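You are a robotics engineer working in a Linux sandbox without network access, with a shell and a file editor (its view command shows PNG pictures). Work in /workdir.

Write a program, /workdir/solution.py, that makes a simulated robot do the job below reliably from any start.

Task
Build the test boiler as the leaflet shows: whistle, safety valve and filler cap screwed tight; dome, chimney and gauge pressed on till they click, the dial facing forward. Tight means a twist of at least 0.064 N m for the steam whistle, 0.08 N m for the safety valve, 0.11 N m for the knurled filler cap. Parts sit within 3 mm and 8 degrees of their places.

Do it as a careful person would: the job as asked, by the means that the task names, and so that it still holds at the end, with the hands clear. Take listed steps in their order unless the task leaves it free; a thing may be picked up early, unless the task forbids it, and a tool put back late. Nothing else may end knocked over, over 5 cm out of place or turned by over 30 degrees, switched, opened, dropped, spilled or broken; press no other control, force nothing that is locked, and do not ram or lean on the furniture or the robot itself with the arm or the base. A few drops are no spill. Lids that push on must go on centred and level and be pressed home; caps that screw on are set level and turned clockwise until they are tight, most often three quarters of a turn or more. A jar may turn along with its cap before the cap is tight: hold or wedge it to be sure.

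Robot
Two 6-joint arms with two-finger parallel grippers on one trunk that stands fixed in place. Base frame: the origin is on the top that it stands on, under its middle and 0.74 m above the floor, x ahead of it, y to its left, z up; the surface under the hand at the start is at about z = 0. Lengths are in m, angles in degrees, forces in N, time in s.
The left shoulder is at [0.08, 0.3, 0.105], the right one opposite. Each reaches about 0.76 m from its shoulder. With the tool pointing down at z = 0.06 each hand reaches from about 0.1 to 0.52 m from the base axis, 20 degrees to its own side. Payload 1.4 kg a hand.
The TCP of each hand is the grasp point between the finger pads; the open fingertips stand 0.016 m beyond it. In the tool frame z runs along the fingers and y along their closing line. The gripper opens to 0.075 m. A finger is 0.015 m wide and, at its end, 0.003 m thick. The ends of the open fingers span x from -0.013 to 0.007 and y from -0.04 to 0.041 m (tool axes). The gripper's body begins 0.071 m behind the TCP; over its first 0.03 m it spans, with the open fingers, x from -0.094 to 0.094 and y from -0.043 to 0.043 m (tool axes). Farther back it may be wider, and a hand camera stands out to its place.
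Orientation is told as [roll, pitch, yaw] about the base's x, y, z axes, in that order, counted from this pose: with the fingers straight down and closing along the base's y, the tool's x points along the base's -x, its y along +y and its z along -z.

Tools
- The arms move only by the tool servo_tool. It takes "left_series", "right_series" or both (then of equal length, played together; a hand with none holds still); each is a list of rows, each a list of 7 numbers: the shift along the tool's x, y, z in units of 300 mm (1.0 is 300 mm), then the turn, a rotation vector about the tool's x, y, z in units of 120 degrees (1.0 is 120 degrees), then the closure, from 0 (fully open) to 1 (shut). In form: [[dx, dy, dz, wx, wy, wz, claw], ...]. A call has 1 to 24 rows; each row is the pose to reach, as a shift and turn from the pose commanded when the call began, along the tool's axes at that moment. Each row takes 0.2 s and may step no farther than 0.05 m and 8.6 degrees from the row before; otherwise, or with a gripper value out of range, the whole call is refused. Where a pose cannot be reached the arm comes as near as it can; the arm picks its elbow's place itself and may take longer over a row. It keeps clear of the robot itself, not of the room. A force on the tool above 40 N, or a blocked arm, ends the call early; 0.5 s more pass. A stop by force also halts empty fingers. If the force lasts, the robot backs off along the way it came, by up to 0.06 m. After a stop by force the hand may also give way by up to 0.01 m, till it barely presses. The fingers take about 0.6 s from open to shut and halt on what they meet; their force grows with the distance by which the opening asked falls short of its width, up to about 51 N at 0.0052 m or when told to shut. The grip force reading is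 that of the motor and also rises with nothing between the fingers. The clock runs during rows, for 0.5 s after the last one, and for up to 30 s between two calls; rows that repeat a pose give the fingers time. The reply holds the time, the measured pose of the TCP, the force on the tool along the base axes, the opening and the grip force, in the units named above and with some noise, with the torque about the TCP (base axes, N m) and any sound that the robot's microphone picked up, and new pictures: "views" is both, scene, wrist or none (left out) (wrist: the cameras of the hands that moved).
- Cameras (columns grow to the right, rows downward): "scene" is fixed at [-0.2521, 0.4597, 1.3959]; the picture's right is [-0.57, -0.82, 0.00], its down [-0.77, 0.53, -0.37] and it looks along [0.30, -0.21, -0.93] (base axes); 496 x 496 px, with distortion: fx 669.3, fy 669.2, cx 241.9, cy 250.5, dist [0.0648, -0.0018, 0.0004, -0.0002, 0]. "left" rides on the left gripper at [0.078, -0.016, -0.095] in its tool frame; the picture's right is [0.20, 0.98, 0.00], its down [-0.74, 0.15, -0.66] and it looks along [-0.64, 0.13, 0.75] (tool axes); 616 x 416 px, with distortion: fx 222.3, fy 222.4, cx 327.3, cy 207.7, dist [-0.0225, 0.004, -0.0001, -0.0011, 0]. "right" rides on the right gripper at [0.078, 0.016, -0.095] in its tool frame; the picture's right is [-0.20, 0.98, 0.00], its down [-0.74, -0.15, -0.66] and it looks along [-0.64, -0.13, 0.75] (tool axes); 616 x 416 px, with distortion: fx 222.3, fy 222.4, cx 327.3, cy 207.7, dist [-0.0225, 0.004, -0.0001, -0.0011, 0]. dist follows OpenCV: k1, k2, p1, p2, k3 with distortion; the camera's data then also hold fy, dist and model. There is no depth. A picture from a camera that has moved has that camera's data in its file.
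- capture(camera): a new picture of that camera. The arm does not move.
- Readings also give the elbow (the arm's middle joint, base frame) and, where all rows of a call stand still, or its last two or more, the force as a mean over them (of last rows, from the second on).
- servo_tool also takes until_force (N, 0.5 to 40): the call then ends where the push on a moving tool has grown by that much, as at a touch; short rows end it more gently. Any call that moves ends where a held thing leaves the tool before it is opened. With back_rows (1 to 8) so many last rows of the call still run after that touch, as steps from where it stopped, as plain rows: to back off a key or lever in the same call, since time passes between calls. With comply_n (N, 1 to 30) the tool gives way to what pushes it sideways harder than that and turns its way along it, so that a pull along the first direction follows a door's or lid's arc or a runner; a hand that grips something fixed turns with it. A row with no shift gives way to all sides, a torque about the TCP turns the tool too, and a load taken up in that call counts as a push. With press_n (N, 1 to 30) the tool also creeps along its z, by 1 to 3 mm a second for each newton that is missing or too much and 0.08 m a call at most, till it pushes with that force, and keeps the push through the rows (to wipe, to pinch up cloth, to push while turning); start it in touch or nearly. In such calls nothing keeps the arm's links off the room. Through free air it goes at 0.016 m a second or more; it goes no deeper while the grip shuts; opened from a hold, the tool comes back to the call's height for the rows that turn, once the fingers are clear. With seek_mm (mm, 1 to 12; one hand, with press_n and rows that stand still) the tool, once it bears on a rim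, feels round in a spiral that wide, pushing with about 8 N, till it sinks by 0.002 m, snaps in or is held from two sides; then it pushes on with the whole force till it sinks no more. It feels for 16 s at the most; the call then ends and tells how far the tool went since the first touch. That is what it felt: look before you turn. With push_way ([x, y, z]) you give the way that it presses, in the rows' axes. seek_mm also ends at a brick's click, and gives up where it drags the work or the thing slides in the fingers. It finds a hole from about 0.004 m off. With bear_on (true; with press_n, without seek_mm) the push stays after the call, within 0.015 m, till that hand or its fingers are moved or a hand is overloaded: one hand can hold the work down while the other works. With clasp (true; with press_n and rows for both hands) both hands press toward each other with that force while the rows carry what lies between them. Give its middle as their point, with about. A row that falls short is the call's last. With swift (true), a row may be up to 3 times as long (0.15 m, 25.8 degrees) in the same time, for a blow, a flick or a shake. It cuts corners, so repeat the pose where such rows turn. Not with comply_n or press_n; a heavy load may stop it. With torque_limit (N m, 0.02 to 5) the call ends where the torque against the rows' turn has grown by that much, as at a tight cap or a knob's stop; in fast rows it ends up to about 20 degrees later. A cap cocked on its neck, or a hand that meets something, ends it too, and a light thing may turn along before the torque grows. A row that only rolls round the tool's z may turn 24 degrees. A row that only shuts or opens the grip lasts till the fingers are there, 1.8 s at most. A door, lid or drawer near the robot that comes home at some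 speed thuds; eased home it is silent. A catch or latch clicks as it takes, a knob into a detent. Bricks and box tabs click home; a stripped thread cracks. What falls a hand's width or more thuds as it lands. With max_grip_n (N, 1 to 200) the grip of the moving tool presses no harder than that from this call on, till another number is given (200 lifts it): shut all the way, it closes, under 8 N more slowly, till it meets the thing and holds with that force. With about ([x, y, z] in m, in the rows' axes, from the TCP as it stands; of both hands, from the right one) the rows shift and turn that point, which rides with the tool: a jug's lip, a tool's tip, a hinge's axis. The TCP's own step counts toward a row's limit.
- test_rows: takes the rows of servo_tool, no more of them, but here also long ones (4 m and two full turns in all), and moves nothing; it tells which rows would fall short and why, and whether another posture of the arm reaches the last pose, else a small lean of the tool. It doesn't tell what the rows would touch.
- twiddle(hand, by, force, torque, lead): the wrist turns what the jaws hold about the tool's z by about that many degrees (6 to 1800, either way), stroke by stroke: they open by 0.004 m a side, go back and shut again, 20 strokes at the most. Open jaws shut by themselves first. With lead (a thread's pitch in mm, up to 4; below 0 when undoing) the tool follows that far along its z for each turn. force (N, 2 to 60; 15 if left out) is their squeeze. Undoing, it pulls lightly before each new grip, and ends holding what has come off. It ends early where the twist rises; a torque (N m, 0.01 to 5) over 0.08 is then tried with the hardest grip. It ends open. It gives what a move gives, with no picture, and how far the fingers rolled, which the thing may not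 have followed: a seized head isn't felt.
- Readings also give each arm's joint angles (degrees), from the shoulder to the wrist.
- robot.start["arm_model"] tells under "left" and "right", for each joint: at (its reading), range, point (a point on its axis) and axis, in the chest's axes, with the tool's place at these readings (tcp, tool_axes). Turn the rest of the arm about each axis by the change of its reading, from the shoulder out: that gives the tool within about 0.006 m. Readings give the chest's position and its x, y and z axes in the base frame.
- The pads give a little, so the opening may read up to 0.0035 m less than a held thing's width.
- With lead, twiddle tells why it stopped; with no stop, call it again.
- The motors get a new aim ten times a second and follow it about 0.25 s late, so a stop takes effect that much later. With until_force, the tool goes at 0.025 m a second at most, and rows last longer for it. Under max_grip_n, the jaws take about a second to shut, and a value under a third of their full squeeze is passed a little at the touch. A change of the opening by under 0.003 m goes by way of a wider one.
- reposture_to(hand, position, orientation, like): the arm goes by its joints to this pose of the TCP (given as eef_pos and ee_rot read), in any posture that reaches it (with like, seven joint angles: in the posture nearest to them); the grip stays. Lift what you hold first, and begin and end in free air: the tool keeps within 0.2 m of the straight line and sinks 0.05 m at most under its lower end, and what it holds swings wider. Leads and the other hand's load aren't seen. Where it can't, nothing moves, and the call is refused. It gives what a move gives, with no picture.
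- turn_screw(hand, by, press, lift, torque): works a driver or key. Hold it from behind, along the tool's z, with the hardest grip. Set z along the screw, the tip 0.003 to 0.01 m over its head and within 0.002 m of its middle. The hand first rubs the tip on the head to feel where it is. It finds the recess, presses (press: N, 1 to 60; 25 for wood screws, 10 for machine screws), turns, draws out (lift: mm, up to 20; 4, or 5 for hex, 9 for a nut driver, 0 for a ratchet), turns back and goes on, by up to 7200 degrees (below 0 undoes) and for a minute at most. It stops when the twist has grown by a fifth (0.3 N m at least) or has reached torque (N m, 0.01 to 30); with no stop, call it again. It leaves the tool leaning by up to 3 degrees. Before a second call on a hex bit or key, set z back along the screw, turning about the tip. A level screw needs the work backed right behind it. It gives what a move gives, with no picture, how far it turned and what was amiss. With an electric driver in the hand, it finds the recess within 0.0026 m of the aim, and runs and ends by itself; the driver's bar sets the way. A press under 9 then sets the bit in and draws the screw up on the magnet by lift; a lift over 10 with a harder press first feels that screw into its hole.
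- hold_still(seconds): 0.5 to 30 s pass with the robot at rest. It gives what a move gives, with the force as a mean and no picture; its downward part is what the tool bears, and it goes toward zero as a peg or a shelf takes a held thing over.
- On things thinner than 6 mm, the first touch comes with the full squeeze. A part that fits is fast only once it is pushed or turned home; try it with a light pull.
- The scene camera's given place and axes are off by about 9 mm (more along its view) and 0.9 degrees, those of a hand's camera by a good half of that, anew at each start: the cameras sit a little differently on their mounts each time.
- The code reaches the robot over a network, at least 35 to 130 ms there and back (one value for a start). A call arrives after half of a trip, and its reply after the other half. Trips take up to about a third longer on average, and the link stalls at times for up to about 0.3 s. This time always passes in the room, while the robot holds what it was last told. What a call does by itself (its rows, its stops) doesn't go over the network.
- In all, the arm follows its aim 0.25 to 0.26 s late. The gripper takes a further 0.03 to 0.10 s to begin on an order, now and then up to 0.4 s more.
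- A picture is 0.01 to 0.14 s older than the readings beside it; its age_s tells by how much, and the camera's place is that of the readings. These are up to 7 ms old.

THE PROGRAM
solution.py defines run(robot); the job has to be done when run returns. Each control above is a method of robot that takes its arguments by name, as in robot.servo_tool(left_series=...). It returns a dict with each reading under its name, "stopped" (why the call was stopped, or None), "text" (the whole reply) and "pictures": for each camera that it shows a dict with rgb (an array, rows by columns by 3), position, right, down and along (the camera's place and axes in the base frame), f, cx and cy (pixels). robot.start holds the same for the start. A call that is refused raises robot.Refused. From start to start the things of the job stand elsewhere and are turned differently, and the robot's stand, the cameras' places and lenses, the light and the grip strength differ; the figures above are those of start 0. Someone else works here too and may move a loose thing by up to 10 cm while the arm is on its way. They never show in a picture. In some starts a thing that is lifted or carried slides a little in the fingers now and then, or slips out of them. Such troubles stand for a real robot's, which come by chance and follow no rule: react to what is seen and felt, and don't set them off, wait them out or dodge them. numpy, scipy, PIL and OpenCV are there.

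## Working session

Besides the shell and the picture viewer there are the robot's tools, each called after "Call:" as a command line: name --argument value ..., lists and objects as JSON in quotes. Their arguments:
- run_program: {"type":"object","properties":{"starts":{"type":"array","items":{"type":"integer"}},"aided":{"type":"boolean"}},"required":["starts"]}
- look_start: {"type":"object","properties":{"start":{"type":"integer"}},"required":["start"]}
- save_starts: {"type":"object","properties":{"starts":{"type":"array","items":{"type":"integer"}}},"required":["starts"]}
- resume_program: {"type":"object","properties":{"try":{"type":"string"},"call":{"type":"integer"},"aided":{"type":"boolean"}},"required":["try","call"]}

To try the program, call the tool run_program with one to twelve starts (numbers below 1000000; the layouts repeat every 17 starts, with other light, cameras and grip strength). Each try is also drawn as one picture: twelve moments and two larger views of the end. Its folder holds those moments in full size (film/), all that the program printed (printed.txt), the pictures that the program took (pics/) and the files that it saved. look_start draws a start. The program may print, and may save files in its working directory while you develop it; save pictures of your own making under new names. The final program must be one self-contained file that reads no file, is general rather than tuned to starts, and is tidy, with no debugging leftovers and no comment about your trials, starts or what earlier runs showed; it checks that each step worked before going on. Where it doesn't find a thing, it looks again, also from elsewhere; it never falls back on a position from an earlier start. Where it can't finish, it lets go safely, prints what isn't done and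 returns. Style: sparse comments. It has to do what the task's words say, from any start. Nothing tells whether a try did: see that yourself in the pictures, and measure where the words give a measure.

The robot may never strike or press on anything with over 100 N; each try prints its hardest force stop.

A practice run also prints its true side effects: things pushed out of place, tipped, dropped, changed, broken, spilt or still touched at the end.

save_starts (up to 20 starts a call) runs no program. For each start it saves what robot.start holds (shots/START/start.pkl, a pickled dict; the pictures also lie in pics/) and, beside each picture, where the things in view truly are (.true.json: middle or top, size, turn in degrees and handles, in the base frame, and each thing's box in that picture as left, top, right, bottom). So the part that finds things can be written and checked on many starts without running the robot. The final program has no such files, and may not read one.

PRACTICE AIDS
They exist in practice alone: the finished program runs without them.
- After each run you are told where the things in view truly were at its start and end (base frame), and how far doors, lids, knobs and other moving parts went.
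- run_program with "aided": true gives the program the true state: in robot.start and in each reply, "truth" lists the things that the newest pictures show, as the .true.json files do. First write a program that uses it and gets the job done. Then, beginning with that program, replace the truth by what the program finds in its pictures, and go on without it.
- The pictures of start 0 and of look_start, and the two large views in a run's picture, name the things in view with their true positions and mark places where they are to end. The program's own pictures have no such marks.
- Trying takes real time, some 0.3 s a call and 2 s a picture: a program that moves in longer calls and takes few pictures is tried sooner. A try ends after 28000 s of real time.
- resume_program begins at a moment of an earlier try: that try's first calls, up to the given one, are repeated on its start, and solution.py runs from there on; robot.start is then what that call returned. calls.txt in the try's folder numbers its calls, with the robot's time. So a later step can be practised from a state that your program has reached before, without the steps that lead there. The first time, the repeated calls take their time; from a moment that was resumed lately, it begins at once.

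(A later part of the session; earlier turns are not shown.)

Call:
run_program --starts '[102,103,106,112,114,117]' --aided true

```text
start 102: the program ran to its end; ended at 854 s after 248 calls; force stops 0; side effects: none; picture: runs/034_start102/film.png
truly, at the start (base frame, m): ceramic burner middle [0.133, 0.445, 0.012], turned -90.0 degrees; copper boiler barrel middle [0.207, 0.495, 0.042], turned -90.0 degrees; steam whistle middle [0.141, -0.021, 0.024], turned -95.0 degrees; safety valve middle [0.136, -0.087, 0.02], turned -95.0 degrees; knurled filler cap middle [0.131, -0.153, 0.014], turned -95.0 degrees; brass steam dome middle [0.217, -0.027, 0.018], turned -95.0 degrees; black chimney middle [0.211, -0.093, 0.04], turned -95.0 degrees; pressure gauge middle [0.206, -0.159, 0.027], turned -95.0 degrees; boiler leaflet middle [0.427, 0.205, 0.133], turned -90.0 degrees; boiler firebox middle [0.185, 0.195, 0.03], turned -90.0 degrees; shallow cream tray middle [0.175, 0.495, 0.007], turned -90.0 degrees; shallow white tray middle [0.174, -0.09, 0.007], turned -95.0 degrees; yellow duster middle [0.562, 0.524, 0.019], its own corners [[0.654, 0.587, 0.015], [0.647, 0.48, 0.003], [0.454, 0.465, 0.005], [0.603, 0.625, 0.015]], 30% lying open; blue sock middle [0.4, 0.669, 0.003], its own corners (two of the hem, then the upper outer ends) [[0.219, 0.713, 0.006], [0.394, 0.585, 0.002], [0.594, 0.684, 0.003], [0.557, 0.75, 0.006]], the middle of its top edge [0.372, 0.681, 0.002], 100% lying open
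truly, at the end (base frame, m): ceramic burner middle [0.117, 0.464, 0.012], turned -98.0 degrees; copper boiler barrel middle [0.207, 0.495, 0.042], turned -90.0 degrees; steam whistle middle [0.141, -0.021, 0.024], turned -95.0 degrees; safety valve middle [0.138, -0.088, 0.012], turned -169.0 degrees; knurled filler cap middle [0.132, -0.151, 0.014], turned -95.0 degrees; brass steam dome middle [0.217, -0.027, 0.018], turned -95.0 degrees; black chimney middle [0.211, -0.093, 0.04], turned -95.0 degrees; pressure gauge middle [0.231, -0.064, 0.013], turned -79.0 degrees; boiler leaflet middle [0.427, 0.205, 0.133], turned -90.0 degrees; boiler firebox middle [0.185, 0.195, 0.03], turned -90.0 degrees; shallow cream tray middle [0.175, 0.495, 0.007], turned -90.0 degrees; shallow white tray middle [0.174, -0.09, 0.007], turned -95.0 degrees
n54 t101 l g47.8 F[-1  0  2] FOUND burner [474 481  18] yaw 15 tilt 99 TRUE [117 464  12] yaw -98.0 tilt 180 z [0.004, 0.02]
the burner is not where it was
FAILED burner Hopeless('the burner is not to be found')
n114 t315 r g31.1 F[1 2 1] FOUND valve [111 -71  11] yaw 171 tilt 90 TRUE [113 -74  12] yaw 81.0 tilt 92 z [0.003, 0.02]
FAILED valve TypeError("can't multiply sequence by non-int of type 'numpy.bool'")
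n175 t438 r g38.0 F[-1 -2 -2] FOUND cap [ 131 -151   14] yaw -10 tilt 0 TRUE [ 132 -151   14] yaw -95.0 tilt 0 z [0.004, 0.023]
n243 t649 l g29.1 F[ 0 -1 -2] FOUND gauge lost TRUE [231 -64  13] yaw -79.0 tilt 92 z [0.0, 0.025]
FAILED gauge Hopeless('the gauge is not to be found')

start 103: the program ran to its end; ended at 484 s after 219 calls; force stops 0; side effects: none; picture: runs/034_start103/film.png
truly, at the start (base frame, m): ceramic burner middle [0.133, 0.445, 0.012], turned -90.0 degrees; copper boiler barrel middle [0.207, 0.495, 0.042], turned -90.0 degrees; steam whistle middle [0.137, -0.039, 0.024], turned -90.0 degrees; safety valve middle [0.137, -0.105, 0.02], turned -90.0 degrees; knurled filler cap middle [0.137, -0.171, 0.014], turned -90.0 degrees; brass steam dome middle [0.213, -0.039, 0.018], turned -90.0 degrees; black chimney middle [0.213, -0.105, 0.04], turned -90.0 degrees; pressure gauge middle [0.213, -0.171, 0.027], turned -90.0 degrees; boiler leaflet middle [0.452, 0.172, 0.133], turned -80.0 degrees; boiler firebox middle [0.185, 0.195, 0.03], turned -90.0 degrees; shallow cream tray middle [0.175, 0.495, 0.007], turned -90.0 degrees; shallow white tray middle [0.175, -0.105, 0.007], turned -90.0 degrees; yellow duster middle [0.562, 0.524, 0.019], its own corners [[0.654, 0.587, 0.015], [0.647, 0.48, 0.003], [0.454, 0.465, 0.005], [0.603, 0.625, 0.015]], 30% lying open; blue sock middle [0.4, 0.669, 0.003], its own corners (two of the hem, then the upper outer ends) [[0.219, 0.713, 0.006], [0.394, 0.585, 0.002], [0.594, 0.684, 0.003], [0.557, 0.75, 0.006]], the middle of its top edge [0.372, 0.681, 0.002], 100% lying open
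truly, at the end (base frame, m): copper boiler barrel middle [0.207, 0.495, 0.042], turned -90.0 degrees; steam whistle middle [0.137, -0.039, 0.024], turned -91.0 degrees; safety valve middle [0.138, -0.11, 0.012], turned 12.0 degrees; knurled filler cap middle [0.179, -0.14, 0.015], turned 122.0 degrees; brass steam dome middle [0.214, -0.036, 0.018], turned -90.0 degrees; black chimney middle [0.232, -0.152, 0.017], turned -165.0 degrees; pressure gauge middle [0.213, -0.171, 0.027], turned -91.0 degrees; boiler leaflet middle [0.452, 0.172, 0.133], turned -80.0 degrees; boiler firebox middle [0.185, 0.195, 0.03], turned -90.0 degrees; shallow white tray middle [0.175, -0.105, 0.007], turned -90.0 degrees; shallow cream tray middle [0.175, 0.495, 0.007], turned -90.0 degrees
n54 t106 l g71.2 F[ 0 -3 -3] FOUND burner [148 441  11] yaw 88 tilt 0 TRUE [132 444  12] yaw -90.0 tilt 0 z [0.004, 0.02]
n79 t170 r g38.5 F[ 0 -2 -2] FOUND cap [ 118 -163   16] yaw 18 tilt 177 TRUE [ 119 -159   14] yaw 20.0 tilt 180 z [0.004, 0.023]
the left arm was stopped
n120 t264 l g39.5 F[ 0  1 -2] NOW cap [ 176 -142   17] yaw -59 tilt 102 TRUE [ 179 -140   15] yaw 122.0 tilt 90 z [-0.001, 0.03]
FAILED cap TypeError("can't multiply sequence by non-int of type 'numpy.bool'")
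n154 t346 r g30.3 F[-1 -2 -2] FOUND valve [128 -63  13] yaw 178 tilt 92 TRUE [126 -64  12] yaw 90.0 tilt 92 z [0.003, 0.02]
FAILED valve TypeError("can't multiply sequence by non-int of type 'numpy.bool'")
n215 t465 r g47.0 F[-1 -3 -2] FOUND dome [216 -37  20] yaw 43 tilt 0 TRUE [214 -36  18] yaw -90.0 tilt 0 z [0.004, 0.032]

start 106: the program ran to its end; ended at 626 s after 250 calls; force stops 0; side effects: none; picture: runs/034_start106/film.png
truly, at the start (base frame, m): ceramic burner middle [0.133, 0.445, 0.012], turned -90.0 degrees; copper boiler barrel middle [0.207, 0.495, 0.042], turned -90.0 degrees; steam whistle middle [0.137, -0.039, 0.024], turned -90.0 degrees; safety valve middle [0.137, -0.105, 0.02], turned -90.0 degrees; knurled filler cap middle [0.137, -0.171, 0.014], turned -90.0 degrees; brass steam dome middle [0.213, -0.039, 0.018], turned -90.0 degrees; black chimney middle [0.213, -0.105, 0.04], turned -90.0 degrees; pressure gauge middle [0.213, -0.171, 0.027], turned -90.0 degrees; boiler leaflet middle [0.414, 0.161, 0.133], turned -99.0 degrees; boiler firebox middle [0.185, 0.195, 0.03], turned -90.0 degrees; shallow cream tray middle [0.175, 0.495, 0.007], turned -90.0 degrees; shallow white tray middle [0.175, -0.105, 0.007], turned -90.0 degrees; yellow duster middle [0.562, 0.524, 0.019], its own corners [[0.654, 0.587, 0.015], [0.647, 0.48, 0.003], [0.454, 0.465, 0.005], [0.603, 0.625, 0.015]], 30% lying open; blue sock middle [0.4, 0.669, 0.003], its own corners (two of the hem, then the upper outer ends) [[0.219, 0.713, 0.006], [0.394, 0.585, 0.002], [0.594, 0.684, 0.003], [0.557, 0.75, 0.006]], the middle of its top edge [0.372, 0.681, 0.002], 100% lying open
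truly, at the end (base frame, m): ceramic burner middle [0.114, 0.551, 0.012], turned 78.0 degrees; copper boiler barrel middle [0.207, 0.495, 0.042], turned -90.0 degrees; steam whistle middle [0.137, -0.039, 0.024], turned -90.0 degrees; safety valve middle [0.18, -0.082, 0.02], turned -21.0 degrees; knurled filler cap middle [0.138, -0.161, 0.014], turned -83.0 degrees; brass steam dome middle [0.181, -0.038, 0.019], turned -80.0 degrees; black chimney middle [0.213, -0.105, 0.04], turned -90.0 degrees; pressure gauge middle [0.213, -0.171, 0.027], turned -90.0 degrees; boiler leaflet middle [0.414, 0.161, 0.133], turned -99.0 degrees; boiler firebox middle [0.185, 0.195, 0.03], turned -90.0 degrees; shallow cream tray middle [0.175, 0.495, 0.007], turned -90.0 degrees; shallow white tray middle [0.175, -0.105, 0.007], turned -90.0 degrees
n77 t143 r g38.3 F[ 0 -2 -2] FOUND cap [ 143 -161   14] yaw 37 tilt 0 TRUE [ 138 -161   14] yaw -83.0 tilt 0 z [0.004, 0.023]
n97 t186 r g30.7 F[-1  0 -2] FOUND valve [143 -97  17] yaw 62 tilt 15 TRUE [ 137 -104   20] yaw -91.0 tilt 0 z [0.004, 0.036]
FAILED valve TypeError("can't multiply sequence by non-int of type 'numpy.bool'")
n156 t295 l g47.3 F[0 0 1] FOUND burner [474 451  21] yaw -49 tilt 147 TRUE [114 551  12] yaw 78.0 tilt 0 z [0.004, 0.02]
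FAILED burner Hopeless('the burner has fallen where no arm can set it up')
n213 t468 r g47.0 F[ 0  1 -3] FOUND dome [239 -91  19] yaw -34 tilt 89 TRUE [238 -91  19] yaw -32.0 tilt 93 z [-0.002, 0.04]
FAILED dome TypeError("can't multiply sequence by non-int of type 'numpy.bool'")

start 112: the program ran to its end; ended at 392 s after 138 calls; force stops 0; side effects: none; picture: runs/034_start112/film.png
truly, at the start (base frame, m): ceramic burner middle [0.133, 0.045, 0.012], turned -90.0 degrees; copper boiler barrel middle [0.207, 0.095, 0.042], turned -90.0 degrees; steam whistle middle [0.145, -0.462, 0.024], turned -96.0 degrees; safety valve middle [0.139, -0.527, 0.02], turned -96.0 degrees; knurled filler cap middle [0.132, -0.593, 0.014], turned -96.0 degrees; brass steam dome middle [0.221, -0.469, 0.018], turned -96.0 degrees; black chimney middle [0.214, -0.535, 0.04], turned -96.0 degrees; pressure gauge middle [0.208, -0.601, 0.027], turned -96.0 degrees; blue sock middle [0.4, 0.269, 0.003], its own corners (two of the hem, then the upper outer ends) [[0.219, 0.313, 0.006], [0.394, 0.185, 0.002], [0.594, 0.284, 0.003], [0.557, 0.35, 0.006]], the middle of its top edge [0.372, 0.281, 0.002], 100% lying open; blue sock middle [0.4, 0.386, 0.003], its own corners (two of the hem, then the upper outer ends) [[0.219, 0.43, 0.006], [0.394, 0.302, 0.002], [0.594, 0.401, 0.003], [0.557, 0.467, 0.006]], the middle of its top edge [0.372, 0.398, 0.002], 100% lying open; shallow white tray middle [0.176, -0.531, 0.007], turned -96.0 degrees; yellow duster middle [0.562, 0.124, 0.019], its own corners [[0.654, 0.187, 0.015], [0.647, 0.08, 0.003], [0.454, 0.065, 0.005], [0.603, 0.225, 0.015]], 30% lying open; shallow cream tray middle [0.175, 0.095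, 0.007], turned -90.0 degrees; boiler firebox middle [0.185, -0.205, 0.03], turned -90.0 degrees
truly, at the end (base frame, m): ceramic burner middle [0.133, 0.045, 0.012], turned -90.0 degrees; copper boiler barrel middle [0.207, 0.095, 0.042], turned -90.0 degrees; steam whistle middle [0.145, -0.462, 0.024], turned -96.0 degrees; safety valve middle [0.191, -0.484, 0.02], turned -78.0 degrees; knurled filler cap middle [0.138, -0.593, 0.014], turned -95.0 degrees; brass steam dome middle [0.224, -0.472, 0.018], turned -96.0 degrees; black chimney middle [0.214, -0.535, 0.04], turned -96.0 degrees; pressure gauge middle [0.207, -0.602, 0.027], turned -96.0 degrees; boiler leaflet middle [0.441, -0.243, 0.133], turned -104.0 degrees; blue sock middle [0.4, 0.269, 0.003], its own corners (two of the hem, then the upper outer ends) [[0.219, 0.313, 0.006], [0.394, 0.185, 0.002], [0.594, 0.284, 0.003], [0.557, 0.35, 0.006]], the middle of its top edge [0.372, 0.281, 0.002], 100% lying open; blue sock middle [0.4, 0.386, 0.003], its own corners (two of the hem, then the upper outer ends) [[0.219, 0.43, 0.006], [0.394, 0.302, 0.002], [0.594, 0.401, 0.003], [0.557, 0.467, 0.006]], the middle of its top edge [0.372, 0.398, 0.002], 100% lying open; boiler firebox middle [0.185, -0.205, 0.03], turned -90.0 degrees; shallow cream tray middle [0.175, 0.095, 0.007], turned -90.0 degrees; shallow white tray middle [0.176, -0.531, 0.007], turned -96.0 degrees
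n49 t91 r g46.9 F[-2  2 -2] FOUND dome [ 232 -469   18] yaw -106 tilt 0 TRUE [ 224 -472   18] yaw -96.0 tilt 0 z [0.004, 0.032]
n82 t202 r g38.3 F[-1 -1  1] FOUND cap [ 146 -590   13] yaw -78 tilt 0 TRUE [ 138 -593   14] yaw -95.0 tilt 0 z [0.004, 0.023]
n104 t252 r g30.5 F[-1  0  1] FOUND valve [ 197 -481   18] yaw -73 tilt 0 TRUE [ 191 -484   20] yaw -78.0 tilt 0 z [0.004, 0.036]
n134 t356 r g28.8 F[-2  2 -1] FOUND gauge [ 218 -599   25] yaw -94 tilt 0 TRUE [ 207 -602   27] yaw -96.0 tilt 0 z [0.004, 0.049]

start 114: the program ran to its end; ended at 318 s after 148 calls; force stops 0; side effects: none; picture: runs/034_start114/film.png
truly, at the start (base frame, m): ceramic burner middle [0.133, 0.045, 0.012], turned -90.0 degrees; copper boiler barrel middle [0.207, 0.095, 0.042], turned -90.0 degrees; steam whistle middle [0.153, -0.448, 0.024], turned -102.0 degrees; safety valve middle [0.139, -0.513, 0.02], turned -102.0 degrees; knurled filler cap middle [0.125, -0.577, 0.014], turned -102.0 degrees; brass steam dome middle [0.227, -0.464, 0.018], turned -102.0 degrees; black chimney middle [0.213, -0.528, 0.04], turned -102.0 degrees; pressure gauge middle [0.2, -0.593, 0.027], turned -102.0 degrees; blue sock middle [0.4, 0.269, 0.003], its own corners (two of the hem, then the upper outer ends) [[0.219, 0.313, 0.006], [0.394, 0.185, 0.002], [0.594, 0.284, 0.003], [0.557, 0.35, 0.006]], the middle of its top edge [0.372, 0.281, 0.002], 100% lying open; blue sock middle [0.4, 0.386, 0.003], its own corners (two of the hem, then the upper outer ends) [[0.219, 0.43, 0.006], [0.394, 0.302, 0.002], [0.594, 0.401, 0.003], [0.557, 0.467, 0.006]], the middle of its top edge [0.372, 0.398, 0.002], 100% lying open; shallow white tray middle [0.176, -0.52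, 0.007], turned -102.0 degrees; yellow duster middle [0.562, 0.124, 0.019], its own corners [[0.654, 0.187, 0.015], [0.647, 0.08, 0.003], [0.454, 0.065, 0.005], [0.603, 0.225, 0.015]], 30% lying open; shallow cream tray middle [0.175, 0.095, 0.007], turned -90.0 degrees; boiler firebox middle [0.185, -0.205, 0.03], turned -90.0 degrees
truly, at the end (base frame, m): ceramic burner middle [0.134, 0.049, 0.012], turned -90.0 degrees; copper boiler barrel middle [0.207, 0.095, 0.042], turned -90.0 degrees; brass steam dome middle [0.227, -0.464, 0.018], turned -102.0 degrees; black chimney middle [0.213, -0.528, 0.04], turned -102.0 degrees; pressure gauge middle [0.201, -0.595, 0.027], turned -102.0 degrees; boiler leaflet middle [0.429, -0.244, 0.133], turned -90.0 degrees; blue sock middle [0.4, 0.269, 0.003], its own corners (two of the hem, then the upper outer ends) [[0.219, 0.313, 0.006], [0.394, 0.185, 0.002], [0.594, 0.284, 0.003], [0.557, 0.35, 0.006]], the middle of its top edge [0.372, 0.281, 0.002], 100% lying open; boiler firebox middle [0.185, -0.205, 0.03], turned -90.0 degrees; blue sock middle [0.4, 0.386, 0.003], its own corners (two of the hem, then the upper outer ends) [[0.219, 0.43, 0.006], [0.394, 0.302, 0.002], [0.594, 0.401, 0.003], [0.557, 0.467, 0.006]], the middle of its top edge [0.372, 0.398, 0.002], 100% lying open; shallow cream tray middle [0.175, 0.095, 0.007], turned -90.0 degrees; shallow white tray middle [0.176, -0.52, 0.007], turned -102.0 degrees
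n50 t94 r g47.3 F[0 2 0] FOUND burner [127  53  13] yaw 90 tilt 0 TRUE [134  49  12] yaw -90.0 tilt 0 z [0.004, 0.02]
n74 t164 r g29.0 F[-2  4 -1] FOUND gauge [ 206 -590   25] yaw -101 tilt 0 TRUE [ 201 -595   27] yaw -102.0 tilt 0 z [0.004, 0.049]
n98 t210 r g28.6 F[-3  0 -3] FOUND whistle [ 196 -433   12] yaw -16 tilt 91 TRUE [ 190 -440   11] yaw -15.0 tilt 92 z [-0.001, 0.022]
FAILED whistle TypeError("can't multiply sequence by non-int of type 'numpy.bool'")
n145 t301 r g46.6 F[-1  3 -1] FOUND dome [ 233 -456   19] yaw 13 tilt 0 TRUE [ 227 -464   18] yaw -102.0 tilt 0 z [0.004, 0.032]

start 117: the program ran to its end; ended at 1208 s after 316 calls; force stops 0; side effects: none; picture: runs/034_start117/film.png
truly, at the start (base frame, m): ceramic burner middle [0.133, 0.045, 0.012], turned -90.0 degrees; copper boiler barrel middle [0.207, 0.095, 0.042], turned -90.0 degrees; steam whistle middle [0.153, -0.448, 0.024], turned -102.0 degrees; safety valve middle [0.14, -0.513, 0.02], turned -102.0 degrees; knurled filler cap middle [0.126, -0.578, 0.014], turned -102.0 degrees; brass steam dome middle [0.228, -0.464, 0.018], turned -102.0 degrees; black chimney middle [0.214, -0.528, 0.04], turned -102.0 degrees; pressure gauge middle [0.201, -0.593, 0.027], turned -102.0 degrees; blue sock middle [0.4, 0.269, 0.003], its own corners (two of the hem, then the upper outer ends) [[0.219, 0.313, 0.006], [0.394, 0.185, 0.002], [0.594, 0.284, 0.003], [0.557, 0.35, 0.006]], the middle of its top edge [0.372, 0.281, 0.002], 100% lying open; blue sock middle [0.4, 0.386, 0.003], its own corners (two of the hem, then the upper outer ends) [[0.219, 0.43, 0.006], [0.394, 0.302, 0.002], [0.594, 0.401, 0.003], [0.557, 0.467, 0.006]], the middle of its top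 edge [0.372, 0.398, 0.002], 100% lying open; shallow white tray middle [0.177, -0.521, 0.007], turned -102.0 degrees; yellow duster middle [0.562, 0.124, 0.019], its own corners [[0.654, 0.187, 0.015], [0.647, 0.08, 0.003], [0.454, 0.065, 0.005], [0.603, 0.225, 0.015]], 30% lying open; shallow cream tray middle [0.175, 0.095, 0.007], turned -90.0 degrees; boiler firebox middle [0.185, -0.205, 0.03], turned -90.0 degrees
truly, at the end (base frame, m): ceramic burner middle [0.018, 0.067, 0.008], turned -140.0 degrees; copper boiler barrel middle [0.207, 0.095, 0.042], turned -90.0 degrees; steam whistle middle [0.153, -0.448, 0.024], turned -102.0 degrees; safety valve middle [0.14, -0.513, 0.02], turned -102.0 degrees; knurled filler cap middle [0.159, -0.548, 0.015], turned 99.0 degrees; brass steam dome middle [0.228, -0.464, 0.018], turned -102.0 degrees; black chimney middle [0.176, -0.482, 0.04], turned -60.0 degrees; pressure gauge middle [0.308, -0.52, 0.014], turned -13.0 degrees; boiler leaflet middle [0.43, -0.214, 0.133], turned -95.0 degrees; blue sock middle [0.4, 0.269, 0.003], its own corners (two of the hem, then the upper outer ends) [[0.219, 0.313, 0.006], [0.394, 0.185, 0.002], [0.594, 0.284, 0.003], [0.557, 0.35, 0.006]], the middle of its top edge [0.372, 0.281, 0.002], 100% lying open; boiler firebox middle [0.185, -0.205, 0.03], turned -90.0 degrees; blue sock middle [0.4, 0.386, 0.003], its own corners (two of the hem, then the upper outer ends) [[0.219, 0.43, 0.006], [0.394, 0.302, 0.002], [0.594, 0.401, 0.003], [0.557, 0.467, 0.006]], the middle of its top edge [0.372, 0.398, 0.002], 100% lying open; shallow cream tray middle [0.175, 0.095, 0.007], turned -90.0 degrees; shallow white tray middle [0.177, -0.521, 0.007], turned -102.0 degrees
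n52 t94 r g38.9 F[-3  1 -3] FOUND chimney [ 310 -475   15] yaw 76 tilt 85 TRUE [ 316 -478   14] yaw -106.0 tilt 91 z [-0.007, 0.034]
FAILED chimney TypeError("can't multiply sequence by non-int of type 'numpy.bool'")
n147 t346 r g29.1 F[ 0 -1 -2] FOUND gauge lost TRUE [ 308 -520   14] yaw -13.0 tilt 73 z [-0.008, 0.036]
FAILED gauge Hopeless('the gauge is not to be found')
n201 t592 r g38.1 F[-1 -2 -3] FOUND cap [ 344 -465   13] yaw 63 tilt 96 TRUE [ 343 -468   11] yaw -124.0 tilt 85 z [-0.005, 0.026]
FAILED cap TypeError("can't multiply sequence by non-int of type 'numpy.bool'")
n290 t922 r g47.3 F[ 0  0 -1] FOUND burner [461  85  22] yaw -127 tilt 157 TRUE [18 67  8] yaw -140.0 tilt 180 z [0.0, 0.016]
the burner is not where it was
n312 t1173 l g72.1 F[ 4 -1  3] NOW burner [472  85  21] yaw 48 tilt 153 TRUE [18 67  8] yaw -140.0 tilt 180 z [0.0, 0.016]
FAILED burner Hopeless('the burner has fallen where no arm can set it up')
```

```bash
cd /workdir; ls; wc -l src/*.py
```

```text
build.sh
dev
pics
runs
shots
solution.py
src
src_033
start0
tools_tab.py
v
   263 src/a_shapes.py
   279 src/b_vision.py
   296 src/c_world.py
   363 src/d_arm.py
   105 src/e_space.py
   142 src/f_parts.py
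    78 src/g_righting.py
   447 src/h_step.py
   262 src/i_job.py
  2235 total
```

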